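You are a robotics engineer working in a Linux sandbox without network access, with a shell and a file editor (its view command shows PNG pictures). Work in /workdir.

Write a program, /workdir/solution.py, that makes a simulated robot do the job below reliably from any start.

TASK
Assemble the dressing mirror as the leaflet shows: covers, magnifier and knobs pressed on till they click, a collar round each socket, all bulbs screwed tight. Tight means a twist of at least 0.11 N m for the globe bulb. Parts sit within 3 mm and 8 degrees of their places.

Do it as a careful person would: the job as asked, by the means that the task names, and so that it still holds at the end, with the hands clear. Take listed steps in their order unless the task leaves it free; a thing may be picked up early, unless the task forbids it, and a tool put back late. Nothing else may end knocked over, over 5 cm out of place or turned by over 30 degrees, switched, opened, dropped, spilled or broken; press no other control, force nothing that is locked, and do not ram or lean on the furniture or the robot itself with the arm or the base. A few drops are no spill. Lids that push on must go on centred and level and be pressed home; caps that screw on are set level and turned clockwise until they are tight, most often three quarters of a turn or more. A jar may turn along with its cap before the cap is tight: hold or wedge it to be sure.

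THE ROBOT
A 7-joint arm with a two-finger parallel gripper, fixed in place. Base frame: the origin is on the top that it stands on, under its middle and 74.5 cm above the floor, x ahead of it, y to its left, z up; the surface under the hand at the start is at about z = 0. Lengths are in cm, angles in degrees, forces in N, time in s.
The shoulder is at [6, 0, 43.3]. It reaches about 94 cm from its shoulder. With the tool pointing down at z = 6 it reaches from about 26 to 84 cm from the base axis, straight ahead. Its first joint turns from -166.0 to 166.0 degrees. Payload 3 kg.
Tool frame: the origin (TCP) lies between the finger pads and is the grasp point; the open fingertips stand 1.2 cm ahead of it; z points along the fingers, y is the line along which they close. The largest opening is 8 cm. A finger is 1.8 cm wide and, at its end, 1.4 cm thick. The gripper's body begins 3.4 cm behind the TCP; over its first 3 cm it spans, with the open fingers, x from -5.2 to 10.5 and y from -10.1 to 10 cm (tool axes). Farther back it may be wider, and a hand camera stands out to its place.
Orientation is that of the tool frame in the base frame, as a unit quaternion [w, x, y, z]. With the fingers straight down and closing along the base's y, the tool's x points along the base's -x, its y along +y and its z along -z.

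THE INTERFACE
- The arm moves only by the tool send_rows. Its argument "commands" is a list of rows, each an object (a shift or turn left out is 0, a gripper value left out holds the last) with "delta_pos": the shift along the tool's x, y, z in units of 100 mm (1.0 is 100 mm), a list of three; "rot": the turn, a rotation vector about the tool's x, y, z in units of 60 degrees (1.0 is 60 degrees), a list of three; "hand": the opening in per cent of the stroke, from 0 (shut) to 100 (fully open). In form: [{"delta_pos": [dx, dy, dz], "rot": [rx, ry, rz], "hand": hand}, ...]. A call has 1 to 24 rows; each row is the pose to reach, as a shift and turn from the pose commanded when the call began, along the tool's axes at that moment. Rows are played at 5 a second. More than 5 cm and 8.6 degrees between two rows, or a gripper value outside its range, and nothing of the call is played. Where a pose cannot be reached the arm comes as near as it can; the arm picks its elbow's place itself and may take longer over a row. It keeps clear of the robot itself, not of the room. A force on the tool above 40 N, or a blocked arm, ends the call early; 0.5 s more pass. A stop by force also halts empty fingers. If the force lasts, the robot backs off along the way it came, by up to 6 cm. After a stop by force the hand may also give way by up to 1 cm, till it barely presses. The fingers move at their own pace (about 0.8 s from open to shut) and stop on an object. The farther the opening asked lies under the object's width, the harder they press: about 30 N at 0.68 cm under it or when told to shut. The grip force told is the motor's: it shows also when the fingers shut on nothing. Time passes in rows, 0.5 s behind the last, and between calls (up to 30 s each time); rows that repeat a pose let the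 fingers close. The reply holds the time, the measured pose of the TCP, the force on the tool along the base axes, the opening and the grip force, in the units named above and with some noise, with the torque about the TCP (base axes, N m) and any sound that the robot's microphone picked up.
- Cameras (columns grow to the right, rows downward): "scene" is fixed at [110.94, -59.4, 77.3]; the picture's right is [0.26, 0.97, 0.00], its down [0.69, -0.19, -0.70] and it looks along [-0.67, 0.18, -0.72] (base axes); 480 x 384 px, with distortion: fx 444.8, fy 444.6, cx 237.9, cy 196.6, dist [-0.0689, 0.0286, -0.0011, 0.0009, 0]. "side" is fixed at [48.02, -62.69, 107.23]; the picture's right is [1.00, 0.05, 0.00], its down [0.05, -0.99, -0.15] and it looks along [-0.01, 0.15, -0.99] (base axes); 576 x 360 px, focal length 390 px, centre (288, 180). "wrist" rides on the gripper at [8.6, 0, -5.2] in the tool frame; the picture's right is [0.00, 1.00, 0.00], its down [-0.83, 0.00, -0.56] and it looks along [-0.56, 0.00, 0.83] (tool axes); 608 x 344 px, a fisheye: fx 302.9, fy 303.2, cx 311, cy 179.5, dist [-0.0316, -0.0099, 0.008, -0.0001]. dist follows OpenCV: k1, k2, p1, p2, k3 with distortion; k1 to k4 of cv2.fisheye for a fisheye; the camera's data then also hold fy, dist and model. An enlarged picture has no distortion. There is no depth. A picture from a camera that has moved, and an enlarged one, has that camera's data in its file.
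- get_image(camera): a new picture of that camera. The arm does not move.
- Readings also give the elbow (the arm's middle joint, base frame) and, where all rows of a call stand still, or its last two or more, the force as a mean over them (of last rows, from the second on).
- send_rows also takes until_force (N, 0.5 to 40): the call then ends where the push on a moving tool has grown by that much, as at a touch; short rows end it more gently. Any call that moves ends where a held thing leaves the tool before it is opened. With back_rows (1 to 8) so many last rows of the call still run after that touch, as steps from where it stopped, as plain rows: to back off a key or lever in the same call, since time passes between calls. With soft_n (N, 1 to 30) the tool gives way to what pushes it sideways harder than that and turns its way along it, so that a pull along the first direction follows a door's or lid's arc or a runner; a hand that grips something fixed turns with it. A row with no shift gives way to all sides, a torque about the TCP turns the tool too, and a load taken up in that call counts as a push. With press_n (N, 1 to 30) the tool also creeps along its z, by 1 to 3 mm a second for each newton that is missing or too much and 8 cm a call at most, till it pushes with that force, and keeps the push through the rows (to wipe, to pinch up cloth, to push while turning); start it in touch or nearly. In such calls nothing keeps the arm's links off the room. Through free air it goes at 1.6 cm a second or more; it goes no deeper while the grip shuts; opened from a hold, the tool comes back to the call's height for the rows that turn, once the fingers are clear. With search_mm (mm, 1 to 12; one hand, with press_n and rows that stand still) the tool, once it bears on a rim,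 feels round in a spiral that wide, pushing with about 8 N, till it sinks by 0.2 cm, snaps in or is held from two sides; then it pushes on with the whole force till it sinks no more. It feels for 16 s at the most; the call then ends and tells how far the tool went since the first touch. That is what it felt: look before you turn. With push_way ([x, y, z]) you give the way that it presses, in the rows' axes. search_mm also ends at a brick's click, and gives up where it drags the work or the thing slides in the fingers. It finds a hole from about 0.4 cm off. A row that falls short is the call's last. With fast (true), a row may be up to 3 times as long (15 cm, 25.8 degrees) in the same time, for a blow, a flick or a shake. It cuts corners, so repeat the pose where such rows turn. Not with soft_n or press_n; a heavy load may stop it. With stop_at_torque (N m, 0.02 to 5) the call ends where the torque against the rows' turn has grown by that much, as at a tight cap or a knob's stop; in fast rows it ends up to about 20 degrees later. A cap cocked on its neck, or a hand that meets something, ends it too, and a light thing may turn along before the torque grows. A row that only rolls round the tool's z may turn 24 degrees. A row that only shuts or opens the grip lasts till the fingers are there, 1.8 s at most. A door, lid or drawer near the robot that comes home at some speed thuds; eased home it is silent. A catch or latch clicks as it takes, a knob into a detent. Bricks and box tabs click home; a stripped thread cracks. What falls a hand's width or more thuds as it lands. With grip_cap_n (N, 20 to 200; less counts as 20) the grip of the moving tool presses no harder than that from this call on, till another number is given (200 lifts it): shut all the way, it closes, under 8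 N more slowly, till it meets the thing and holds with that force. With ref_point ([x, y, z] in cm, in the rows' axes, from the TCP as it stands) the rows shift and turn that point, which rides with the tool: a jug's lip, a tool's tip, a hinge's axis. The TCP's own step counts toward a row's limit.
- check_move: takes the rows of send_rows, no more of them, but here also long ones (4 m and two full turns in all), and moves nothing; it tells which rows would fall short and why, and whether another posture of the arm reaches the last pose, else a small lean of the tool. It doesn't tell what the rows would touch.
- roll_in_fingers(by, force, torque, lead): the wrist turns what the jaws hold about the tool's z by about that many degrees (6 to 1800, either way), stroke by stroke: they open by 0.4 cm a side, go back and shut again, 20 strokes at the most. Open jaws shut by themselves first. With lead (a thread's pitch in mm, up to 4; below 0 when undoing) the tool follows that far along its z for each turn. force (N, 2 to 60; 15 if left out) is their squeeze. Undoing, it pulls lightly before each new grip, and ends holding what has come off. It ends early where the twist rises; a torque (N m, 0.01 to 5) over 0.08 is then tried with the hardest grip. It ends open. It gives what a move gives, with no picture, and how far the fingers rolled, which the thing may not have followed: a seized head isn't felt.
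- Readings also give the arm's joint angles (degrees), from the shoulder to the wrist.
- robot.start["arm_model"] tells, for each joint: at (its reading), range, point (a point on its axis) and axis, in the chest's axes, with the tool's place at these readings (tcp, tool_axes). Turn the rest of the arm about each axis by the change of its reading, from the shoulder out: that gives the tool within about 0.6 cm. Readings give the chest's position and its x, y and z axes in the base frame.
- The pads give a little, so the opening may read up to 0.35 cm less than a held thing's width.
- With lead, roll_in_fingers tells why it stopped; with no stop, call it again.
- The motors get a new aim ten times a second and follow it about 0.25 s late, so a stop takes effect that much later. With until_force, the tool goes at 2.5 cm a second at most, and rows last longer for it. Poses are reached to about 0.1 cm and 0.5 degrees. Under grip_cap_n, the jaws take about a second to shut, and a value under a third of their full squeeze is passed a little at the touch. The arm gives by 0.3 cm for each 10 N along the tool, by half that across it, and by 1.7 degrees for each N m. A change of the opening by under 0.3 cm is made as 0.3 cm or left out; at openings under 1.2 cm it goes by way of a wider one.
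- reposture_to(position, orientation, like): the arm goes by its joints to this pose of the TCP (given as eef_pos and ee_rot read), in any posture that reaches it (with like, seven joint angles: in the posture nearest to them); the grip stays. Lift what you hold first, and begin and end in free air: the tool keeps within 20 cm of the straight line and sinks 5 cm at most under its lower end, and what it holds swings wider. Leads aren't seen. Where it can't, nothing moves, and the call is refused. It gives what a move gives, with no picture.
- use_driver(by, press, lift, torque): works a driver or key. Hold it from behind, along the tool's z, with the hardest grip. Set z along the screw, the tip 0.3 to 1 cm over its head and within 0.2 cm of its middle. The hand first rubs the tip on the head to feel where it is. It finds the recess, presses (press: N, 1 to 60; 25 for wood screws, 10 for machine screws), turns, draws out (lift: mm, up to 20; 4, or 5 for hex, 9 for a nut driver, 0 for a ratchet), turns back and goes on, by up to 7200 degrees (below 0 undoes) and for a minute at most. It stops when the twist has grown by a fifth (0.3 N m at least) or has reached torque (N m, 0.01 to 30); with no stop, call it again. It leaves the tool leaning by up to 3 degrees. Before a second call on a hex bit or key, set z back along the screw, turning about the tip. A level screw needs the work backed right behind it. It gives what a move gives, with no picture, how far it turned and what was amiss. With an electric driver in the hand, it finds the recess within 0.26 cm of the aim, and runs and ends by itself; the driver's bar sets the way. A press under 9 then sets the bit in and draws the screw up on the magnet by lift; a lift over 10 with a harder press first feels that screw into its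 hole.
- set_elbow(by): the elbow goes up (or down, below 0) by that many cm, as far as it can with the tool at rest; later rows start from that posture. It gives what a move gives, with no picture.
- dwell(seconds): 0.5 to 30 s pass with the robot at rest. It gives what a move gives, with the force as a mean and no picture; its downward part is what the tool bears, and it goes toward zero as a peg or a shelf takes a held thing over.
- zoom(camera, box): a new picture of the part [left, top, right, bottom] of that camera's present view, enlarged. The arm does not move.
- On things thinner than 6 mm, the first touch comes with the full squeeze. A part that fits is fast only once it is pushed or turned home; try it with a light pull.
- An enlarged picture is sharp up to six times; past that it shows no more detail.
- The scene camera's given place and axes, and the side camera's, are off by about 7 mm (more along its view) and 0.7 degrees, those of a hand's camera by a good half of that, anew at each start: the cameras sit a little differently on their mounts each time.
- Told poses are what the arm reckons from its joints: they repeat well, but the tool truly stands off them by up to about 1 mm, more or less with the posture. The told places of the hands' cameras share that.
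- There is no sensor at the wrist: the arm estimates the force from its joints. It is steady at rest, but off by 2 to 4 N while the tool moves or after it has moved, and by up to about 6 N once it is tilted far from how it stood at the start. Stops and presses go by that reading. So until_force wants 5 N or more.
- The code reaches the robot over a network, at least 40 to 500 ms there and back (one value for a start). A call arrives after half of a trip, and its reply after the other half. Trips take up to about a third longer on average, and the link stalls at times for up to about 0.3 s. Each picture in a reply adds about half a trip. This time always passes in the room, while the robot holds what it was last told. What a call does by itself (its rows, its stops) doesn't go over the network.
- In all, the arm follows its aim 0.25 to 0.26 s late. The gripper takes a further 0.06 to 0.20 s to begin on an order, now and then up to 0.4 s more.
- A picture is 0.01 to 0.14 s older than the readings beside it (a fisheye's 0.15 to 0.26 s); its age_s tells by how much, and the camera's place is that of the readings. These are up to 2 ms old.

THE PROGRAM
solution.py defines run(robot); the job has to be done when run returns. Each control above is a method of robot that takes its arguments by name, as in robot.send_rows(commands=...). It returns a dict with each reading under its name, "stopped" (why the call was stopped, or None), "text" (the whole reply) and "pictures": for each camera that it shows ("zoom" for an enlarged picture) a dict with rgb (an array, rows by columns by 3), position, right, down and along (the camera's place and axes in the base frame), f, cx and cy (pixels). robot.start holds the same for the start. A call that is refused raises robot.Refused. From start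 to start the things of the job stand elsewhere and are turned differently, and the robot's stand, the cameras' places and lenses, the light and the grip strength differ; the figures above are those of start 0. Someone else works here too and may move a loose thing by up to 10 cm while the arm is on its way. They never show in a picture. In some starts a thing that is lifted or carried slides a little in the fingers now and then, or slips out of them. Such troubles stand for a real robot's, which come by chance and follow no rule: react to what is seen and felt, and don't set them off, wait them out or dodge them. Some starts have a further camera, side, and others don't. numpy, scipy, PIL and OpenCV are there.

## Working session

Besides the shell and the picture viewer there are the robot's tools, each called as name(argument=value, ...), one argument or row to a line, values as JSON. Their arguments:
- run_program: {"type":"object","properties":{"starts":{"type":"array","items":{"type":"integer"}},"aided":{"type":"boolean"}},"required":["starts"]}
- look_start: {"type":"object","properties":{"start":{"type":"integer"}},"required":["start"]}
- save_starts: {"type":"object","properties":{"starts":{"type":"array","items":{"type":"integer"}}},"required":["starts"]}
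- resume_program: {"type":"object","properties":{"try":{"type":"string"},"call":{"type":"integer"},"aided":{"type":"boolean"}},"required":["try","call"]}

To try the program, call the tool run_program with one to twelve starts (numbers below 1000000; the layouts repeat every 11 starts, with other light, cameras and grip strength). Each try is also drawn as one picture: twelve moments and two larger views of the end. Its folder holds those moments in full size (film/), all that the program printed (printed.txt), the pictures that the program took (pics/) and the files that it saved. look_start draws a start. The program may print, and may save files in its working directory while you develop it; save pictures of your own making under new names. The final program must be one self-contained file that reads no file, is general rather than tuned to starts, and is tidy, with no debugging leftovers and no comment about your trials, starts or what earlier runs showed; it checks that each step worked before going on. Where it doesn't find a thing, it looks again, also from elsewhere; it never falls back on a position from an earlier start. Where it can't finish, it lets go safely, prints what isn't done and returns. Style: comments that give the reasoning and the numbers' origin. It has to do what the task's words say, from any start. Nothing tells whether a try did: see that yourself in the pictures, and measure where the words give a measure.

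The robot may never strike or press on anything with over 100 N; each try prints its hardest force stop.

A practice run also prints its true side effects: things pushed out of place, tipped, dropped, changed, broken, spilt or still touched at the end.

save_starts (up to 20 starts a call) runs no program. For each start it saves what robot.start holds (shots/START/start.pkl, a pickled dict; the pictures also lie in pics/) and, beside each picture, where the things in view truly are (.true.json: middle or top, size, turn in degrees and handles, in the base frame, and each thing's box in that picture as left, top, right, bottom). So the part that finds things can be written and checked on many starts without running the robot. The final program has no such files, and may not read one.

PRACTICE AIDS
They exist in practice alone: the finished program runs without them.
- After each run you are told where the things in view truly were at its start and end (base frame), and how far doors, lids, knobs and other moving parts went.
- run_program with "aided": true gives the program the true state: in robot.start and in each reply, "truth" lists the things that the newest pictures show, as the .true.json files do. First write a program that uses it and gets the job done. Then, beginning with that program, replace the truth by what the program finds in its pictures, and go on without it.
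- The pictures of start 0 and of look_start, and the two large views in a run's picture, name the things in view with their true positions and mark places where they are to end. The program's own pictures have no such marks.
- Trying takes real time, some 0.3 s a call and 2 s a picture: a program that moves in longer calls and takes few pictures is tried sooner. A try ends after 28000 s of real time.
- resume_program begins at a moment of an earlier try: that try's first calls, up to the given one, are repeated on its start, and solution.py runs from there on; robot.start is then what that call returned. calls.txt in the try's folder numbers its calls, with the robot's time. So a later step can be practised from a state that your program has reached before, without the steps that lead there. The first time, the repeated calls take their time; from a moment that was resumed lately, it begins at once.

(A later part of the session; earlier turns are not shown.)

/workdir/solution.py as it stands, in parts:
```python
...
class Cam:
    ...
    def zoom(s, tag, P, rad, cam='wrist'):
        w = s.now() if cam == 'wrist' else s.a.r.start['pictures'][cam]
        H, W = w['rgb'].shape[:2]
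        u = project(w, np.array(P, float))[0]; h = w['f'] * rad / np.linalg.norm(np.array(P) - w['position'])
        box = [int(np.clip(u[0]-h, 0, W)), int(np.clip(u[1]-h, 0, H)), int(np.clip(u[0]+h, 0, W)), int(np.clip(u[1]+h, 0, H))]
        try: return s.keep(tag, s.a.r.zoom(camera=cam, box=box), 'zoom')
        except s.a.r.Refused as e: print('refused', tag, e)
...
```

View /tmp/m.png

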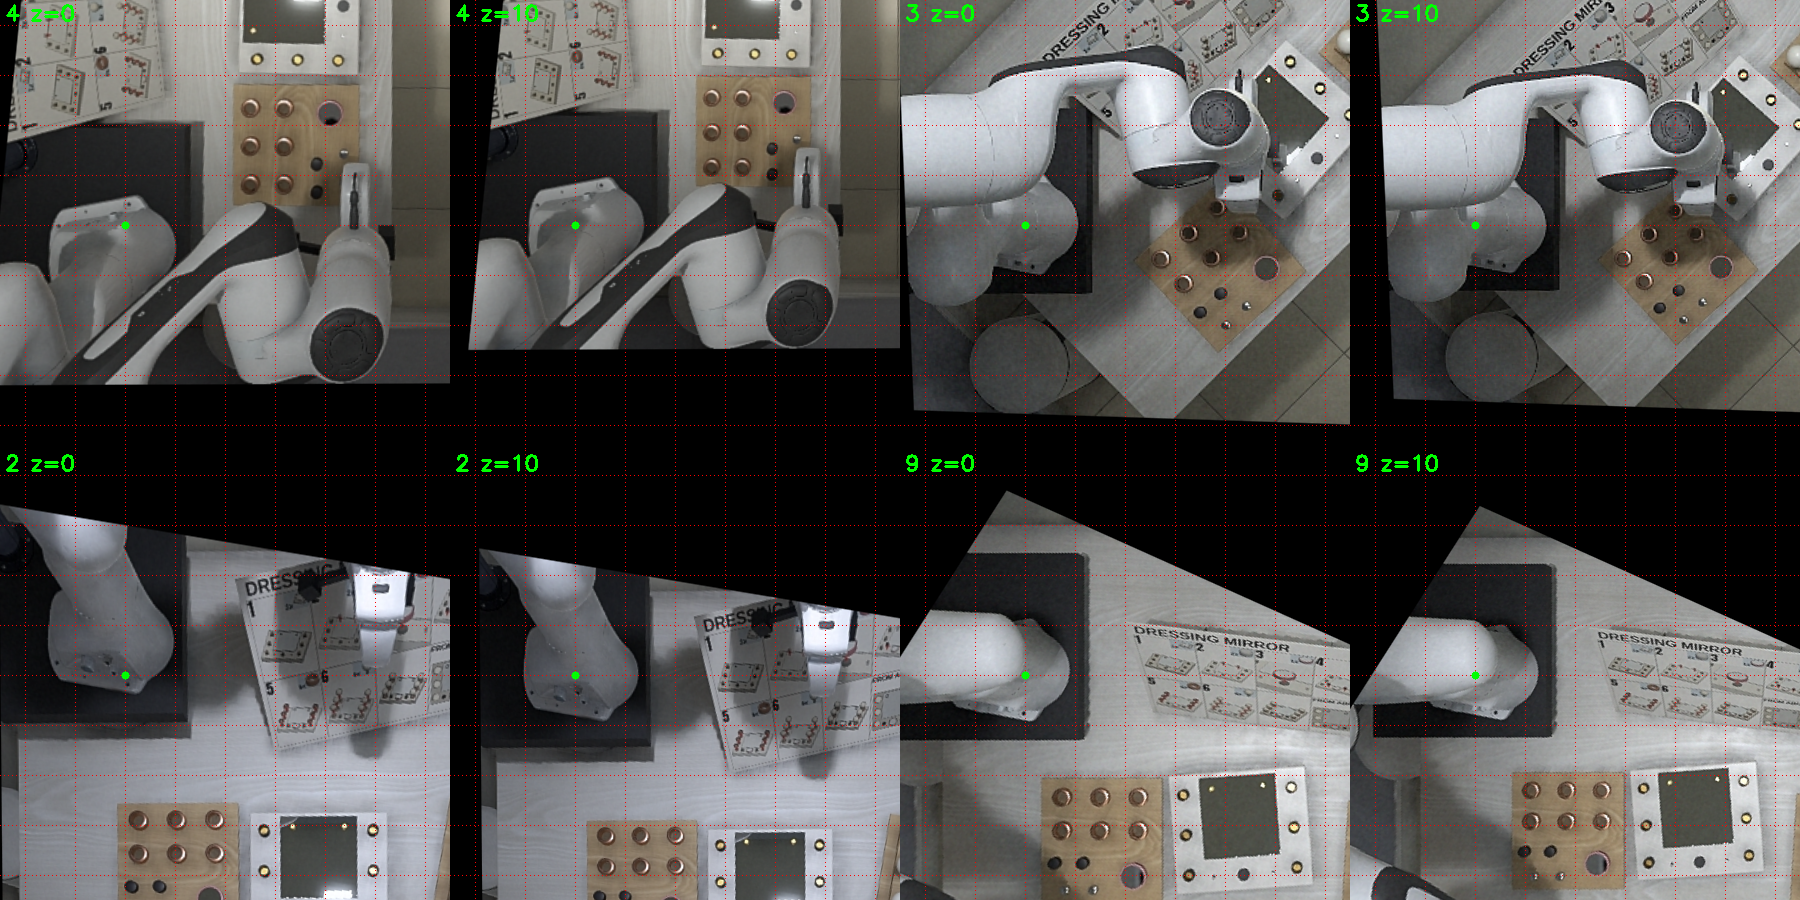

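```bash
cd /workdir; mkdir -p src; cat > src/a_head.py <<'EOF'
"""Assembles the dressing mirror in the leaflet's order: covers, magnifier, knobs, collars, bulbs.

Lengths are in cm, angles in degrees, forces in N. Every part is a turned shape of known size, so it is
found by laying its outline over the pictures. The frame's six sockets also calibrate the hand camera.
"""
import math
from dataclasses import dataclass

import cv2
import numpy as np
from scipy.optimize import least_squares
from scipy.spatial.transform import Rotation

UP = np.array([0.0, 0.0, 1.0])


class Trouble(Exception):
    """A step did not work out."""


def vec(*values):
    return np.array(values, float)


def rot(axis, degrees):
    return Rotation.from_euler(axis, degrees, degrees=True).as_matrix()


def heading(degrees):
    return rot("z", degrees)[:, 0]


def wrap(degrees, middle=0.0):
    return (degrees - middle + 180.0) % 360.0 - 180.0 + middle


def at_height(point, z):
    return vec(point[0], point[1], z)


def apart(a, b):
    """Distance as seen from above."""
    return math.hypot(a[0] - b[0], a[1] - b[1])

EOF
cat > src/c_arm.py <<'EOF'

# ------------------------------------------------------------------------------------------ the arm

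SHOULDER = vec(6.0, 0.0, 43.3)
FINGERTIP = 1.2             # the fingertips stand this far ahead of the TCP
FULL_OPENING = 8.0


def bearing(point):
    return math.degrees(math.atan2(point[1] - SHOULDER[1], point[0] - SHOULDER[0]))


def tool_axes(yaw, lean=0.0):
    """Fingers down, the camera looking towards `yaw`; `lean` tips the fingers that way as well."""
    return rot("z", yaw) @ rot("y", -lean) @ np.diag([-1.0, 1.0, -1.0])


def last_joint(point, yaw):
    """Joint 7 with the elbow upright; its range is -209 to 119, so -45 is its middle."""
    return wrap(bearing(point) - yaw, -45.0)


@dataclass
class Pose:
    point: np.ndarray
    yaw: float
    lean: float = 0.0

    @property
    def axes(self):
        return tool_axes(self.yaw, self.lean)

    def at(self, point):
        return Pose(np.array(point, float), self.yaw, self.lean)

    def shifted(self, by):
        return self.at(self.point + by)

    def raised_to(self, z):
        return self.at(at_height(self.point, z))


def between(start, end, step, arc=False):
    """Poses from `start` to `end`, within a row's limits, turning the way that joint 7 has room for.

    With `arc` the way bends round the shoulder instead of cutting across the stand.
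    """
    swing = wrap(bearing(end.point) - bearing(start.point))
    turn = swing - (last_joint(end.point, end.yaw) - last_joint(start.point, start.yaw))
    radii = apart(start.point, SHOULDER), apart(end.point, SHOULDER)
    length = np.linalg.norm(end.point - start.point)
    if arc:
        length = math.hypot(length, math.radians(swing) * max(radii) / 2)
    count = max(1, math.ceil(length / step), math.ceil(math.hypot(turn, end.lean - start.lean) / 8.0))
    poses = []
    for share in np.arange(1, count + 1) / count:
        point = start.point + share * (end.point - start.point)
        if arc:
            out = heading(bearing(start.point) + share * swing) * (radii[0] + share * (radii[1] - radii[0]))
            point = at_height(SHOULDER + out, point[2])
        poses.append(Pose(point, start.yaw + share * turn, start.lean + share * (end.lean - start.lean)))
    return poses


class Arm:
    """Moves in the base frame. Rows count from the commanded pose, which is not told, so it is tracked here."""

    STICTION = 0.05         # the tool comes to rest about this far from its commanded place

    def __init__(self, robot):
        self.robot = robot
        self.read(robot.start)
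        self.adopt()

    def read(self, reply):
        self.reply = reply
        self.point = np.array(reply["eef_pos"], float)
        w, x, y, z = reply["ee_rot"]
        self.axes = Rotation.from_quat([x, y, z, w]).as_matrix()
        self.width = reply["width"]
        self.heard = str(reply.get("heard") or "")
        return reply

    def adopt(self):
        """The robot has chosen the commanded pose itself: start again from the measured one."""
        yaw = math.degrees(math.atan2(-self.axes[0, 1], self.axes[1, 1]))
        lean = math.degrees(math.atan2(self.axes[:, 2] @ heading(yaw), -self.axes[2, 2]))
        self.aim = Pose(self.point.copy(), yaw, lean)
        self.aim_axes = self.axes.copy()
        self.doubt = np.ones(3)

    def rows(self, poses, opening=None):
        rows = []
        for pose in poses:
            row = {"delta_pos": (self.aim_axes.T @ (pose.point - self.aim.point) / 10.0).tolist(),
                   "rot": (Rotation.from_matrix(self.aim_axes.T @ pose.axes).as_rotvec(degrees=True) / 60.0).tolist()}
            if opening is not None:
                row["hand"] = 100.0 * min(opening / FULL_OPENING, 1.0)
            rows.append(row)
        return rows

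    def reaches(self, *poses):
        return "fall short" not in self.robot.check_move(commands=self.rows(poses))["text"]

    def play(self, poses, opening=None, **options):
        """Plays poses; returns "" when they all ran, else "touch", "short" or "stop"."""
        for first in range(0, len(poses), 24):
            part, origin = poses[first:first + 24], self.aim.point
            reply = self.read(self.robot.send_rows(commands=self.rows(part, opening), **options))
            why = reply["stopped"] or ""
            if "as much as was asked" in why and "row's line" in why:
                line = part[-1].point - origin
                self.aim = part[-1].at(origin + line * ((self.point - origin) @ line) / (line @ line))
                self.aim_axes = self.aim.axes
                self.doubt += (line / np.linalg.norm(line)) ** 2
                return "touch"
            if why or "out of reach" in reply["text"]:
                self.adopt()
                return "stop" if why else "short"
            self.aim, self.aim_axes = part[-1], part[-1].axes
        return ""

    def go(self, poses, opening=None):
        """A move through free air. Where the tool comes to rest also tells where it is commanded to be."""
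        ended = self.play(poses + poses[-1:], opening)
        if not ended:
            gain = self.doubt / (self.doubt + self.STICTION ** 2)
            self.aim = self.aim.shifted(gain * (self.point - self.aim.point))
            self.doubt *= 1.0 - gain
        return ended

    def move(self, pose, opening=None, step=4.0):
        return self.go(between(self.aim, pose, step), opening)

    def creep(self, pose, step=0.3, force=7.0):
        """A slow move that ends at a touch; the force reading is off by up to 4 N while the arm moves."""
        return self.play(between(self.aim, pose, step) + [pose], until_force=force)

    def set_opening(self, opening, **options):
        self.read(self.robot.send_rows(commands=[{"hand": 100.0 * min(opening / FULL_OPENING, 1.0)}], **options))

EOF
cat > src/d_cam.py <<'EOF'

# ------------------------------------------------------------------------------------------ pictures

def project(picture, points):
    """Pixels (counted from the picture's corner) of base-frame points."""
    rel = np.asarray(points, float) - picture["position"]
    x, y, z = rel @ picture["right"], rel @ picture["down"], rel @ picture["along"]
    k = picture.get("dist")
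    if picture.get("model") == "fisheye":
        radius = np.hypot(x, y) + 1e-9
        angle = np.minimum(np.arctan2(radius, z), 1.6)
        scale = angle * (1 + k[0] * angle ** 2 + k[1] * angle ** 4 + k[2] * angle ** 6 + k[3] * angle ** 8) / radius
        a, b = x * scale, y * scale
    else:
        a, b = x / np.maximum(z, 1e-2), y / np.maximum(z, 1e-2)
        if k is not None:
            square = np.minimum(a * a + b * b, 1.0)
            scale = 1 + k[0] * square + k[1] * square ** 2 + k[4] * square ** 3
            a, b = (a * scale + 2 * k[2] * a * b + k[3] * (square + 2 * a * a),
                    b * scale + 2 * k[3] * a * b + k[2] * (square + 2 * b * b))
    return np.stack([picture["cx"] + picture["f"] * a, picture["cy"] + picture.get("fy", picture["f"]) * b], -1)


def camera_axes(picture):
    return np.stack([picture["right"], picture["down"], picture["along"]], 1)


def placed(picture, position, axes):
    return dict(picture, position=position, right=axes[:, 0], down=axes[:, 1], along=axes[:, 2])


def corrected(picture, error):
    """The picture with its camera shifted by error[:3] and turned by error[3:], in the camera's own axes."""
    axes = camera_axes(picture)
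    turn = Rotation.from_rotvec(error[3:], degrees=True).as_matrix()
    return placed(picture, picture["position"] + axes @ error[:3], axes @ turn)


def box_corners(low, high):
    return np.array([[x, y, z] for x in (low[0], high[0]) for y in (low[1], high[1]) for z in (low[2], high[2])])


def ball_corners(middle, radius):
    return middle + radius * np.vstack([np.eye(3), -np.eye(3), box_corners([-0.6] * 3, [0.6] * 3)])


class Eyes:
    """Takes enlarged pictures, which are sharper than the plain ones and free of distortion."""

    def __init__(self, robot, arm):
        self.robot, self.arm = robot, arm
        self.cameras = dict(robot.start["pictures"])
        wrist = self.cameras["wrist"]
        self.mount = arm.axes.T @ (wrist["position"] - arm.point), arm.axes.T @ camera_axes(wrist)
        self.error = np.zeros(6)        # how the hand camera truly sits, against what is told

    def told(self, points, camera="wrist"):
        """A picture that holds the points, as far as the camera sees them, with the camera's told place."""
        view, arm = self.cameras[camera], self.arm
        if camera == "wrist":
            view = corrected(placed(view, arm.point + arm.axes @ self.mount[0], arm.axes @ self.mount[1]), self.error)
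        size = np.array(view["rgb"].shape[1::-1])
        pixels = project(view, points)
        low = np.clip(pixels.min(0), 0, size - 30).astype(int)
        high = np.clip(pixels.max(0), low + 30, size).astype(int)
        picture = dict(self.robot.zoom(camera=camera, box=[*low.tolist(), *high.tolist()])["pictures"]["zoom"])
        if camera == "wrist":
            picture["tool"] = arm.point.copy(), arm.axes.copy(), arm.width
        return picture

    def look(self, points):
        return corrected(self.told(points), self.error)

EOF
cat > dev/collect.py <<'EOF'
import pickle,time
np.set_printoptions(precision=2,suppress=True,linewidth=170)
def run(robot):
    arm=Arm(robot); eyes=Eyes(robot,arm); S=[]; T=robot.start['truth']; t0=time.time()
    def keep(tag,p): p['tag']=tag; S.append(p)
    def go(p,yaw,lean=0,arc=True,opening=None):
        e=arm.go(between(arm.aim,Pose(np.array(p,float),yaw,lean),4.0,arc),opening)
        if e: print('ENDED',e,p,yaw,arm.reply['text'].split('\n')[-3:],arm.reply['joint angles'])
    f=[t for t in T if 'frame' in t['name']][0]; F=at_height(f['centre'],0); psi=f['yaw']
    fp=lambda x,y,z=0: F+rot('z',psi)@vec(x,y,z)
    arm.move(arm.aim.raised_to(35))
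    for i,(x,y,z,dy) in enumerate(((-3,0,22,0),(0,-3,20,90),(10,2,10,0),(-3,-3,12,135))):
        if i==0: go(fp(x,y,35),psi)
        go(fp(x,y,z),psi+dy); keep(f'cal{i}',eyes.told([fp(a,b,4) for a in (-13,0,13) for b in (-10,0,10)]))
    go(fp(-3,-3,20),psi+90)
    go(fp(-31,0,20),psi); keep('board',eyes.told([fp(a,b,1) for a in (-44,-14) for b in (-15,15)]))
    P=[t for t in T if t['name'] in('socket collar','dimmer knob','screw cover')]
    cov=[t for t in P if 'cover' in t['name']][0]; c0=vec(*cov['centre']); Rb=rot('z',cov['yaw'])
    L=[('cover',c0),('cover',c0+Rb@vec(5.5,0,0)),('mag',c0+Rb@vec(13.5,2.7,0))]+[('knob',vec(*t['centre'])) for t in P if 'knob' in t['name']]+[('collar',vec(*t['centre'])) for t in P if 'collar' in t['name']][1:3]
    for k,p in L:
        go(at_height(p,13),psi,arc=False) if k=='cover' else None
        go(at_height(p,8),psi,arc=False); pic=eyes.told(ball_corners(p,4)); pic['at']=p; keep(k,pic)
    go(at_height(arm.point,14),psi)
    col=sorted([vec(*t['centre']) for t in P if 'collar' in t['name']],key=lambda p:apart(p,SHOULDER))[0]
    for j7 in (-180,-150,-90):
      for z in (2.5,5,7,9):
        po=Pose(at_height(col,z),bearing(col)-j7); mid=Pose(at_height(col+heading(bearing(col))*12,10),bearing(col)-j7)
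        if apart(col,SHOULDER)<26: print(j7,z,robot.check_move(commands=arm.rows(between(arm.aim,mid,50)[3::4]+[mid,po]))['text'][:140])
    go(fp(24,0,24),psi); keep('tray',eyes.told([fp(a,b,5) for a in (18,44) for b in (-17,17)]))
    B=sorted([at_height(t['centre'],5.85) for t in T if 'bulb' in t['name']],key=lambda p:apart(p,SHOULDER))
    for b in (B[0],B[3],B[5]):
        az=bearing(b); r=apart(b,SHOULDER)
        go(at_height(b-heading(az)*max(0,r-76),14),az,arc=False); pic=eyes.told(ball_corners(b,4.5)); pic['at']=b; keep('bulb',pic)
    pickle.dump(dict(shots=S,truth=T,start=robot.start['pictures']),open('shots.pkl','wb'))
    print('real',time.time()-t0)
EOF
cat src/a_head.py src/c_arm.py src/d_cam.py dev/collect.py > solution.py
```

```text
(no output)
```

run_program(
  starts=[0,1,2,3,4,5,6,7,8,10],
  aided=true,
)

```text
start 0: the program ran to its end; ended at 60 s after 38 calls; force stops 0; side effects: none; picture: runs/010_start0/film.png
truly, at the start (base frame, cm): dressing mirror frame middle [43.2, -38.5, 2.3], turned 0.0 degrees; socket collar middle [8.5, -36.3, 1.6], turned 0.0 degrees; socket collar middle [16.0, -36.3, 1.6], turned 0.0 degrees; socket collar middle [23.5, -36.3, 1.6], turned 0.0 degrees; socket collar middle [8.5, -29.7, 1.6], turned 0.0 degrees; socket collar middle [16.0, -29.7, 1.6], turned 0.0 degrees; socket collar middle [23.5, -29.7, 1.6], turned 0.0 degrees; globe bulb middle [65.5, -45.9, 4.5], turned -13.0 degrees; globe bulb middle [75.2, -48.0, 4.5], turned -13.0 degrees; globe bulb middle [67.2, -38.1, 4.5], turned -13.0 degrees; globe bulb middle [77.0, -40.2, 4.5], turned -13.0 degrees; globe bulb middle [68.9, -30.3, 4.5], turned -13.0 degrees; globe bulb middle [78.7, -32.4, 4.5], turned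 -13.0 degrees; dimmer knob middle [7.0, -42.7, 1.6], turned 0.0 degrees; dimmer knob middle [12.5, -42.7, 1.6], turned 0.0 degrees; screw cover middle [9.0, -48.0, 1.4], turned 0.0 degrees
truly, at the end (base frame, cm): dressing mirror frame middle [43.2, -38.5, 2.3], turned 0.0 degrees; socket collar middle [8.5, -36.3, 1.6], turned 0.0 degrees; socket collar middle [16.0, -36.3, 1.6], turned 0.0 degrees; socket collar middle [23.5, -36.3, 1.6], turned 0.0 degrees; socket collar middle [8.5, -29.7, 1.6], turned 0.0 degrees; socket collar middle [16.0, -29.7, 1.6], turned 0.0 degrees; globe bulb middle [65.5, -45.9, 4.5], turned -13.0 degrees; globe bulb middle [75.2, -48.0, 4.5], turned -13.0 degrees; globe bulb middle [67.2, -38.1, 4.5], turned -13.0 degrees; globe bulb middle [77.0, -40.2, 4.5], turned -13.0 degrees; globe bulb middle [68.9, -30.3, 4.5], turned -13.0 degrees; globe bulb middle [78.7, -32.4, 4.5], turned -13.0 degrees; dimmer knob middle [7.0, -42.7, 1.6], turned 0.0 degrees; dimmer knob middle [12.5, -42.7, 1.6], turned 0.0 degrees; screw cover middle [9.0, -48.0, 1.4], turned 0.0 degrees; screw cover middle [14.5, -48.0, 1.4], turned 0.0 degrees
real 60.32315731048584

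start 1: the program ran to its end; ended at 49 s after 38 calls; force stops 0; side effects: none; picture: runs/010_start1/film.png
truly, at the start (base frame, cm): dressing mirror frame middle [39.9, -40.2, 2.3], turned -3.0 degrees; socket collar middle [3.3, -39.0, 1.6], turned 0.0 degrees; socket collar middle [10.8, -38.9, 1.6], turned 0.0 degrees; socket collar middle [18.3, -38.9, 1.6], turned 0.0 degrees; socket collar middle [3.3, -32.4, 1.6], turned 0.0 degrees; socket collar middle [10.8, -32.3, 1.6], turned 0.0 degrees; socket collar middle [18.3, -32.3, 1.6], turned 0.0 degrees; globe bulb middle [66.6, -46.5, 4.5], turned -12.0 degrees; globe bulb middle [76.4, -48.5, 4.5], turned -12.0 degrees; globe bulb middle [68.2, -38.6, 4.5], turned -12.0 degrees; globe bulb middle [78.0, -40.6, 4.5], turned -12.0 degrees; globe bulb middle [69.8, -30.8, 4.5], turned -12.0 degrees; globe bulb middle [79.6, -32.8, 4.5], turned -12.0 degrees; dimmer knob middle [1.8, -45.4, 1.6], turned 0.0 degrees; dimmer knob middle [7.3, -45.4, 1.6], turned 0.0 degrees; screw cover middle [3.9, -50.7, 1.4], turned 0.0 degrees
truly, at the end (base frame, cm): dressing mirror frame middle [39.9, -40.2, 2.3], turned -3.0 degrees; socket collar middle [3.3, -39.0, 1.6], turned 0.0 degrees; socket collar middle [10.8, -38.9, 1.6], turned 0.0 degrees; socket collar middle [18.3, -38.9, 1.6], turned 0.0 degrees; socket collar middle [3.3, -32.4, 1.6], turned 0.0 degrees; socket collar middle [10.8, -32.3, 1.6], turned 0.0 degrees; socket collar middle [18.3, -32.3, 1.6], turned 0.0 degrees; globe bulb middle [66.6, -46.5, 4.5], turned -12.0 degrees; globe bulb middle [76.4, -48.5, 4.5], turned -12.0 degrees; globe bulb middle [68.2, -38.6, 4.5], turned -12.0 degrees; globe bulb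 middle [78.0, -40.6, 4.5], turned -12.0 degrees; globe bulb middle [69.8, -30.8, 4.5], turned -12.0 degrees; globe bulb middle [79.6, -32.8, 4.5], turned -12.0 degrees; dimmer knob middle [1.8, -45.4, 1.6], turned 0.0 degrees; dimmer knob middle [7.3, -45.4, 1.6], turned 0.0 degrees; screw cover middle [3.9, -50.7, 1.4], turned 0.0 degrees
real 61.74786376953125

start 2: the program ran to its end; ended at 55 s after 38 calls; force stops 0; side effects: none; picture: runs/010_start2/film.png
truly, at the start (base frame, cm): dressing mirror frame middle [38.9, -40.3, 2.3], turned 0.0 degrees; socket collar middle [3.5, -36.3, 1.6], turned 0.0 degrees; socket collar middle [11.0, -36.3, 1.6], turned 0.0 degrees; socket collar middle [18.5, -36.3, 1.6], turned 0.0 degrees; socket collar middle [3.5, -29.7, 1.6], turned 0.0 degrees; socket collar middle [11.0, -29.7, 1.6], turned 0.0 degrees; socket collar middle [18.5, -29.7, 1.6], turned 0.0 degrees; globe bulb middle [66.3, -45.4, 4.5], turned -9.0 degrees; globe bulb middle [76.2, -47.0, 4.5], turned -9.0 degrees; globe bulb middle [67.6, -37.5, 4.5], turned -9.0 degrees; globe bulb middle [77.5, -39.1, 4.5], turned -9.0 degrees; globe bulb middle [68.9, -29.6, 4.5], turned -9.0 degrees; globe bulb middle [78.8, -31.2, 4.5], turned -9.0 degrees; dimmer knob middle [2.0, -42.7, 1.6], turned 0.0 degrees; dimmer knob middle [7.5, -42.7, 1.6], turned 0.0 degrees; screw cover middle [4.0, -48.0, 1.4], turned 0.0 degrees
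truly, at the end (base frame, cm): dressing mirror frame middle [38.9, -40.3, 2.3], turned 0.0 degrees; socket collar middle [3.5, -36.3, 1.6], turned 0.0 degrees; socket collar middle [11.0, -36.3, 1.6], turned 0.0 degrees; socket collar middle [18.5, -36.3, 1.6], turned 0.0 degrees; socket collar middle [3.5, -29.7, 1.6], turned 0.0 degrees; socket collar middle [11.0, -29.7, 1.6], turned 0.0 degrees; socket collar middle [18.5, -29.7, 1.6], turned 0.0 degrees; globe bulb middle [66.3, -45.4, 4.5], turned -9.0 degrees; globe bulb middle [76.2, -47.0, 4.5], turned -9.0 degrees; globe bulb middle [67.6, -37.5, 4.5], turned -9.0 degrees; globe bulb middle [77.5, -39.1, 4.5], turned -9.0 degrees; globe bulb middle [68.9, -29.6, 4.5], turned -9.0 degrees; globe bulb middle [78.8, -31.2, 4.5], turned -9.0 degrees; dimmer knob middle [2.0, -42.7, 1.6], turned 0.0 degrees; dimmer knob middle [7.5, -42.7, 1.6], turned 0.0 degrees; screw cover middle [4.0, -48.0, 1.4], turned 0.0 degrees
real 58.12219047546387

start 3: the program ran to its end; ended at 44 s after 50 calls; force stops 0; side effects: none; picture: runs/010_start3/film.png
truly, at the start (base frame, cm): dressing mirror frame middle [51.0, 18.9, 2.3], turned 48.0 degrees; socket collar middle [31.0, -11.4, 1.6], turned 43.0 degrees; socket collar middle [36.5, -6.3, 1.6], turned 43.0 degrees; socket collar middle [42.0, -1.2, 1.6], turned 43.0 degrees; socket collar middle [26.5, -6.6, 1.6], turned 43.0 degrees; socket collar middle [32.0, -1.5, 1.6], turned 43.0 degrees; socket collar middle [37.5, 3.6, 1.6], turned 43.0 degrees; globe bulb middle [75.3, 24.3, 4.5], turned 47.0 degrees; globe bulb middle [82.1, 31.7, 4.5], turned 47.0 degrees; globe bulb middle [69.4, 29.8, 4.5], turned 47.0 degrees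; globe bulb middle [76.2, 37.1, 4.5], turned 47.0 degrees; globe bulb middle [63.5, 35.2, 4.5], turned 47.0 degrees; globe bulb middle [70.3, 42.5, 4.5], turned 47.0 degrees; dimmer knob middle [34.3, -17.2, 1.6], turned 43.0 degrees; dimmer knob middle [38.3, -13.4, 1.6], turned 43.0 degrees; screw cover middle [39.3, -19.7, 1.4], turned 43.0 degrees
truly, at the end (base frame, cm): dressing mirror frame middle [51.0, 18.9, 2.3], turned 48.0 degrees; socket collar middle [31.0, -11.4, 1.6], turned 43.0 degrees; socket collar middle [36.5, -6.3, 1.6], turned 43.0 degrees; socket collar middle [42.0, -1.2, 1.6], turned 43.0 degrees; socket collar middle [26.5, -6.6, 1.6], turned 43.0 degrees; socket collar middle [32.0, -1.5, 1.6], turned 43.0 degrees; socket collar middle [37.5, 3.6, 1.6], turned 43.0 degrees; globe bulb middle [75.3, 24.3, 4.5], turned 47.0 degrees; globe bulb middle [82.1, 31.7, 4.5], turned 47.0 degrees; globe bulb middle [69.4, 29.8, 4.5], turned 47.0 degrees; globe bulb middle [76.2, 37.1, 4.5], turned 47.0 degrees; globe bulb middle [63.5, 35.2, 4.5], turned 47.0 degrees; globe bulb middle [70.3, 42.5, 4.5], turned 47.0 degrees; dimmer knob middle [34.3, -17.2, 1.6], turned 43.0 degrees; dimmer knob middle [38.3, -13.4, 1.6], turned 43.0 degrees; screw cover middle [39.3, -19.7, 1.4], turned 43.0 degrees
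ENDED short [30.26 -4.14 20.  ] 48.0 ["joints allow a turn about the tool's z of: [230.0, -90.0]", 'chest position: [-0.0, 0.02, 43.28]', 'chest axes: [[1.0, 0.0, 0.0], [0.0, 1.0, 0.0], [0.0, 0.0, 1.0]]'] [-65.6, -48.7, 85.7, 173.8, 80.5, 49.5, -110.7]
-180 2.5 would fall short: row 4, 5 (row 4: joint 2, 7 at its end (1 is at the shoulder); short by 1.8 cm and 19.0 degrees; another posture of the ar
-180 5 would fall short: row 4, 5 (row 4: joint 2, 7 at its end (1 is at the shoulder); short by 1.8 cm and 19.0 degrees; another posture of the ar
-180 7 would fall short: row 4, 5 (row 4: joint 2, 7 at its end (1 is at the shoulder); short by 1.8 cm and 19.0 degrees; another posture of the ar
-180 9 would fall short: row 4, 5 (row 4: joint 2, 7 at its end (1 is at the shoulder); short by 1.8 cm and 19.0 degrees; another posture of the ar
-150 2.5 every row is in reach
-150 5 every row is in reach
-150 7 every row is in reach
-150 9 every row is in reach
-90 2.5 every row is in reach
-90 5 every row is in reach
-90 7 every row is in reach
-90 9 every row is in reach
real 57.80397415161133

start 4: the program ran to its end; ended at 54 s after 50 calls; force stops 0; side effects: none; picture: runs/010_start4/film.png
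truly, at the start (base frame, cm): dressing mirror frame middle [34.4, 43.8, 2.3], turned 89.0 degrees; socket collar middle [31.3, 8.5, 1.6], turned 90.0 degrees; socket collar middle [31.3, 16.0, 1.6], turned 90.0 degrees; socket collar middle [31.3, 23.5, 1.6], turned 90.0 degrees; socket collar middle [24.7, 8.5, 1.6], turned 90.0 degrees; socket collar middle [24.7, 16.0, 1.6], turned 90.0 degrees; socket collar middle [24.7, 23.5, 1.6], turned 90.0 degrees; globe bulb middle [44.0, 64.2, 4.5], turned 83.0 degrees; globe bulb middle [45.3, 74.1, 4.5], turned 83.0 degrees; globe bulb middle [36.1, 65.2, 4.5], turned 83.0 degrees; globe bulb middle [37.3, 75.1, 4.5], turned 83.0 degrees; globe bulb middle [28.1, 66.2, 4.5], turned 83.0 degrees; globe bulb middle [29.4, 76.1, 4.5], turned 83.0 degrees; dimmer knob middle [37.7, 7.0, 1.6], turned 90.0 degrees; dimmer knob middle [37.7, 12.5, 1.6], turned 90.0 degrees; screw cover middle [43.0, 9.0, 1.4], turned 90.0 degrees
truly, at the end (base frame, cm): dressing mirror frame middle [34.4, 43.8, 2.3], turned 89.0 degrees; socket collar middle [31.3, 8.5, 1.6], turned 90.0 degrees; socket collar middle [31.3, 16.0, 1.6], turned 90.0 degrees; socket collar middle [31.3, 23.5, 1.6], turned 90.0 degrees; socket collar middle [24.7, 8.5, 1.6], turned 90.0 degrees; socket collar middle [24.7, 16.0, 1.6], turned 90.0 degrees; socket collar middle [24.7, 23.5, 1.6], turned 90.0 degrees; globe bulb middle [44.0, 64.2, 4.5], turned 83.0 degrees; globe bulb middle [45.3, 74.1, 4.5], turned 83.0 degrees; globe bulb middle [36.1, 65.2, 4.5], turned 83.0 degrees; globe bulb middle [37.3, 75.1, 4.5], turned 83.0 degrees; globe bulb middle [28.1, 66.2, 4.5], turned 83.0 degrees; globe bulb middle [29.4, 76.1, 4.5], turned 83.0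 degrees; dimmer knob middle [37.7, 7.0, 1.6], turned 90.0 degrees; dimmer knob middle [37.7, 12.5, 1.6], turned 90.0 degrees; screw cover middle [43.0, 9.0, 1.4], turned 90.0 degrees
-180 2.5 every row is in reach
-180 5 every row is in reach
-180 7 every row is in reach
-180 9 every row is in reach
-150 2.5 every row is in reach
-150 5 every row is in reach
-150 7 every row is in reach
-150 9 every row is in reach
-90 2.5 every row is in reach
-90 5 would fall short: row 3 (row 3: the arm would meet the robot's body; short by 2.0 cm and 0.0 degrees; no clear posture reaches the last pose
-90 7 every row is in reach
-90 9 every row is in reach
real 65.20551609992981

start 5: the program ran to its end; ended at 53 s after 38 calls; force stops 0; side effects: none; picture: runs/010_start5/film.png
truly, at the start (base frame, cm): dressing mirror frame middle [44.9, -38.5, 2.3], turned 2.0 degrees; socket collar middle [8.3, -37.8, 1.6], turned 3.0 degrees; socket collar middle [15.8, -37.5, 1.6], turned 3.0 degrees; socket collar middle [23.3, -37.2, 1.6], turned 3.0 degrees; socket collar middle [8.0, -31.2, 1.6], turned 3.0 degrees; socket collar middle [15.5, -30.9, 1.6], turned 3.0 degrees; socket collar middle [23.0, -30.6, 1.6], turned 3.0 degrees; globe bulb middle [66.7, -47.6, 4.5], turned 3.0 degrees; globe bulb middle [76.7, -47.0, 4.5], turned 3.0 degrees; globe bulb middle [66.2, -39.6, 4.5], turned 3.0 degrees; globe bulb middle [76.2, -39.0, 4.5], turned 3.0 degrees; globe bulb middle [65.8, -31.6, 4.5], turned 3.0 degrees; globe bulb middle [75.8, -31.0, 4.5], turned 3.0 degrees; dimmer knob middle [7.1, -44.3, 1.6], turned 3.0 degrees; dimmer knob middle [12.6, -44.0, 1.6], turned 3.0 degrees; screw cover middle [9.3, -49.5, 1.4], turned 3.0 degrees
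truly, at the end (base frame, cm): dressing mirror frame middle [44.9, -38.5, 2.3], turned 2.0 degrees; socket collar middle [8.3, -37.8, 1.6], turned 3.0 degrees; socket collar middle [15.8, -37.5, 1.6], turned 3.0 degrees; socket collar middle [23.3, -37.2, 1.6], turned 3.0 degrees; socket collar middle [8.0, -31.2, 1.6], turned 3.0 degrees; socket collar middle [15.5, -30.9, 1.6], turned 3.0 degrees; socket collar middle [23.0, -30.6, 1.6], turned 3.0 degrees; globe bulb middle [66.7, -47.6, 4.5], turned 3.0 degrees; globe bulb middle [76.7, -47.0, 4.5], turned 3.0 degrees; globe bulb middle [66.2, -39.6, 4.5], turned 3.0 degrees; globe bulb middle [76.2, -39.0, 4.5], turned 3.0 degrees; globe bulb middle [65.8, -31.6, 4.5], turned 3.0 degrees; globe bulb middle [75.8, -31.0, 4.5], turned 3.0 degrees; dimmer knob middle [7.1, -44.3, 1.6], turned 3.0 degrees; dimmer knob middle [12.6, -44.0, 1.6], turned 3.0 degrees; screw cover middle [9.3, -49.5, 1.4], turned 3.0 degrees
real 56.72880744934082

start 6: the program ran to its end; ended at 44 s after 50 calls; force stops 0; side effects: none; picture: runs/010_start6/film.png
truly, at the start (base frame, cm): dressing mirror frame middle [44.6, -33.3, 2.3], turned 6.0 degrees; socket collar middle [8.5, -31.3, 1.6], turned 0.0 degrees; socket collar middle [16.0, -31.3, 1.6], turned 0.0 degrees; socket collar middle [23.5, -31.3, 1.6], turned 0.0 degrees; socket collar middle [8.5, -24.7, 1.6], turned 0.0 degrees; socket collar middle [16.0, -24.7, 1.6], turned 0.0 degrees; socket collar middle [23.5, -24.7, 1.6], turned 0.0 degrees; globe bulb middle [71.8, -43.7, 4.5], turned 12.0 degrees; globe bulb middle [81.6, -41.7, 4.5], turned 12.0 degrees; globe bulb middle [70.2, -35.8, 4.5], turned 12.0 degrees; globe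 bulb middle [80.0, -33.9, 4.5], turned 12.0 degrees; globe bulb middle [68.6, -28.0, 4.5], turned 12.0 degrees; globe bulb middle [78.4, -26.0, 4.5], turned 12.0 degrees; dimmer knob middle [7.0, -37.7, 1.6], turned 0.0 degrees; dimmer knob middle [12.5, -37.7, 1.6], turned 0.0 degrees; screw cover middle [9.0, -43.0, 1.4], turned 0.0 degrees
truly, at the end (base frame, cm): dressing mirror frame middle [44.6, -33.3, 2.3], turned 6.0 degrees; socket collar middle [8.5, -31.3, 1.6], turned 0.0 degrees; socket collar middle [16.0, -31.3, 1.6], turned 0.0 degrees; socket collar middle [23.5, -31.3, 1.6], turned 0.0 degrees; socket collar middle [8.5, -24.7, 1.6], turned 0.0 degrees; socket collar middle [16.0, -24.7, 1.6], turned 0.0 degrees; socket collar middle [23.5, -24.7, 1.6], turned 0.0 degrees; globe bulb middle [71.8, -43.7, 4.5], turned 12.0 degrees; globe bulb middle [81.6, -41.7, 4.5], turned 12.0 degrees; globe bulb middle [70.2, -35.8, 4.5], turned 12.0 degrees; globe bulb middle [80.0, -33.9, 4.5], turned 12.0 degrees; globe bulb middle [68.6, -28.0, 4.5], turned 12.0 degrees; globe bulb middle [78.4, -26.0, 4.5], turned 12.0 degrees; dimmer knob middle [7.0, -37.7, 1.6], turned 0.0 degrees; dimmer knob middle [12.5, -37.7, 1.6], turned 0.0 degrees; screw cover middle [9.0, -43.0, 1.4], turned 0.0 degrees
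-180 2.5 every row is in reach
-180 5 every row is in reach
-180 7 every row is in reach
-180 9 every row is in reach
-150 2.5 every row is in reach
-150 5 every row is in reach
-150 7 every row is in reach
-150 9 every row is in reach
-90 2.5 every row is in reach
-90 5 every row is in reach
-90 7 every row is in reach
-90 9 every row is in reach
real 49.479191064834595

start 7: the program ran to its end; ended at 48 s after 38 calls; force stops 0; side effects: none; picture: runs/010_start7/film.png
truly, at the start (base frame, cm): dressing mirror frame middle [39.9, -39.6, 2.3], turned -8.0 degrees; socket collar middle [3.5, -36.3, 1.6], turned 0.0 degrees; socket collar middle [11.0, -36.3, 1.6], turned 0.0 degrees; socket collar middle [18.5, -36.3, 1.6], turned 0.0 degrees; socket collar middle [3.5, -29.7, 1.6], turned 0.0 degrees; socket collar middle [11.0, -29.7, 1.6], turned 0.0 degrees; socket collar middle [18.5, -29.7, 1.6], turned 0.0 degrees; globe bulb middle [66.2, -50.8, 4.5], turned 4.0 degrees; globe bulb middle [76.1, -50.0, 4.5], turned 4.0 degrees; globe bulb middle [65.6, -42.8, 4.5], turned 4.0 degrees; globe bulb middle [75.5, -42.1, 4.5], turned 4.0 degrees; globe bulb middle [65.0, -34.8, 4.5], turned 4.0 degrees; globe bulb middle [74.9, -34.1, 4.5], turned 4.0 degrees; dimmer knob middle [2.0, -42.7, 1.6], turned 0.0 degrees; dimmer knob middle [7.5, -42.7, 1.6], turned 0.0 degrees; screw cover middle [4.0, -48.0, 1.4], turned 0.0 degrees
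truly, at the end (base frame, cm): dressing mirror frame middle [39.9, -39.6, 2.3], turned -8.0 degrees; socket collar middle [3.5, -36.3, 1.6], turned 0.0 degrees; socket collar middle [11.0, -36.3, 1.6], turned 0.0 degrees; socket collar middle [18.5, -36.3, 1.6], turned 0.0 degrees; socket collar middle [3.5, -29.7, 1.6], turned 0.0 degrees; socket collar middle [11.0, -29.7, 1.6], turned 0.0 degrees; socket collar middle [18.5, -29.7, 1.6], turned 0.0 degrees; globe bulb middle [66.2, -50.8, 4.5], turned 4.0 degrees; globe bulb middle [76.1, -50.0, 4.5], turned 4.0 degrees; globe bulb middle [65.6, -42.8, 4.5], turned 4.0 degrees; globe bulb middle [75.5, -42.1, 4.5], turned 4.0 degrees; globe bulb middle [65.0, -34.8, 4.5], turned 4.0 degrees; globe bulb middle [74.9, -34.1, 4.5], turned 4.0 degrees; dimmer knob middle [2.0, -42.7, 1.6], turned 0.0 degrees; dimmer knob middle [15.8, -40.0, 1.6], turned 2.0 degrees; screw cover middle [4.0, -48.0, 1.4], turned 0.0 degrees
real 60.77217936515808

start 8: the program ran to its end; ended at 41 s after 38 calls; force stops 0; side effects: none; picture: runs/010_start8/film.png
truly, at the start (base frame, cm): dressing mirror frame middle [38.6, -38.1, 2.3], turned -2.0 degrees; socket collar middle [3.5, -36.3, 1.6], turned 0.0 degrees; socket collar middle [11.0, -36.3, 1.6], turned 0.0 degrees; socket collar middle [18.5, -36.3, 1.6], turned 0.0 degrees; socket collar middle [3.5, -29.7, 1.6], turned 0.0 degrees; socket collar middle [11.0, -29.7, 1.6], turned 0.0 degrees; socket collar middle [18.5, -29.7, 1.6], turned 0.0 degrees; globe bulb middle [68.2, -48.7, 4.5], turned 3.0 degrees; globe bulb middle [78.1, -48.3, 4.5], turned 3.0 degrees; globe bulb middle [67.8, -40.7, 4.5], turned 3.0 degrees; globe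 bulb middle [77.8, -40.3, 4.5], turned 3.0 degrees; globe bulb middle [67.4, -32.8, 4.5], turned 3.0 degrees; globe bulb middle [77.4, -32.3, 4.5], turned 3.0 degrees; dimmer knob middle [2.0, -42.7, 1.6], turned 0.0 degrees; dimmer knob middle [7.5, -42.7, 1.6], turned 0.0 degrees; screw cover middle [4.0, -48.0, 1.4], turned 0.0 degrees
truly, at the end (base frame, cm): dressing mirror frame middle [38.6, -38.1, 2.3], turned -2.0 degrees; socket collar middle [3.5, -36.3, 1.6], turned 0.0 degrees; socket collar middle [11.0, -36.3, 1.6], turned 0.0 degrees; socket collar middle [18.5, -36.3, 1.6], turned 0.0 degrees; socket collar middle [3.5, -29.7, 1.6], turned 0.0 degrees; socket collar middle [11.0, -29.7, 1.6], turned 0.0 degrees; socket collar middle [18.5, -29.7, 1.6], turned 0.0 degrees; globe bulb middle [68.2, -48.7, 4.5], turned 3.0 degrees; globe bulb middle [78.1, -48.3, 4.5], turned 3.0 degrees; globe bulb middle [67.8, -40.7, 4.5], turned 3.0 degrees; globe bulb middle [77.8, -40.3, 4.5], turned 3.0 degrees; globe bulb middle [67.4, -32.8, 4.5], turned 3.0 degrees; globe bulb middle [77.4, -32.3, 4.5], turned 3.0 degrees; dimmer knob middle [2.0, -42.7, 1.6], turned 0.0 degrees; dimmer knob middle [7.5, -42.7, 1.6], turned 0.0 degrees; screw cover middle [4.0, -48.0, 1.4], turned 0.0 degrees
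real 46.426414489746094

start 10: the program ran to its end; ended at 45 s after 38 calls; force stops 0; side effects: none; picture: runs/010_start10/film.png
truly, at the start (base frame, cm): dressing mirror frame middle [39.9, -40.4, 2.3], turned -5.0 degrees; socket collar middle [3.5, -36.3, 1.6], turned 0.0 degrees; socket collar middle [11.0, -36.3, 1.6], turned 0.0 degrees; socket collar middle [18.5, -36.3, 1.6], turned 0.0 degrees; socket collar middle [3.5, -29.7, 1.6], turned 0.0 degrees; socket collar middle [11.0, -29.7, 1.6], turned 0.0 degrees; socket collar middle [18.5, -29.7, 1.6], turned 0.0 degrees; globe bulb middle [66.4, -49.0, 4.5], turned 6.0 degrees; globe bulb middle [76.3, -47.9, 4.5], turned 6.0 degrees; globe bulb middle [65.5, -41.0, 4.5], turned 6.0 degrees; globe bulb middle [75.4, -39.9, 4.5], turned 6.0 degrees; globe bulb middle [64.6, -33.0, 4.5], turned 6.0 degrees; globe bulb middle [74.6, -32.0, 4.5], turned 6.0 degrees; dimmer knob middle [2.0, -42.7, 1.6], turned 0.0 degrees; dimmer knob middle [7.5, -42.7, 1.6], turned 0.0 degrees; screw cover middle [4.0, -48.0, 1.4], turned 0.0 degrees
truly, at the end (base frame, cm): dressing mirror frame middle [39.9, -40.4, 2.3], turned -5.0 degrees; socket collar middle [3.5, -36.3, 1.6], turned 0.0 degrees; socket collar middle [11.0, -36.3, 1.6], turned 0.0 degrees; socket collar middle [18.5, -36.3, 1.6], turned 0.0 degrees; socket collar middle [3.5, -29.7, 1.6], turned 0.0 degrees; socket collar middle [11.0, -29.7, 1.6], turned 0.0 degrees; socket collar middle [18.5, -29.7, 1.6], turned 0.0 degrees; globe bulb middle [66.4, -49.0, 4.5], turned 6.0 degrees; globe bulb middle [76.3, -47.9, 4.5], turned 6.0 degrees; globe bulb middle [65.5, -41.0, 4.5], turned 6.0 degrees; globe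 bulb middle [75.4, -39.9, 4.5], turned 6.0 degrees; globe bulb middle [64.6, -33.0, 4.5], turned 6.0 degrees; globe bulb middle [74.6, -32.0, 4.5], turned 6.0 degrees; dimmer knob middle [2.0, -42.7, 1.6], turned 0.0 degrees; dimmer knob middle [7.5, -42.7, 1.6], turned 0.0 degrees; screw cover middle [4.0, -48.0, 1.4], turned 0.0 degrees
real 52.21373009681702
```

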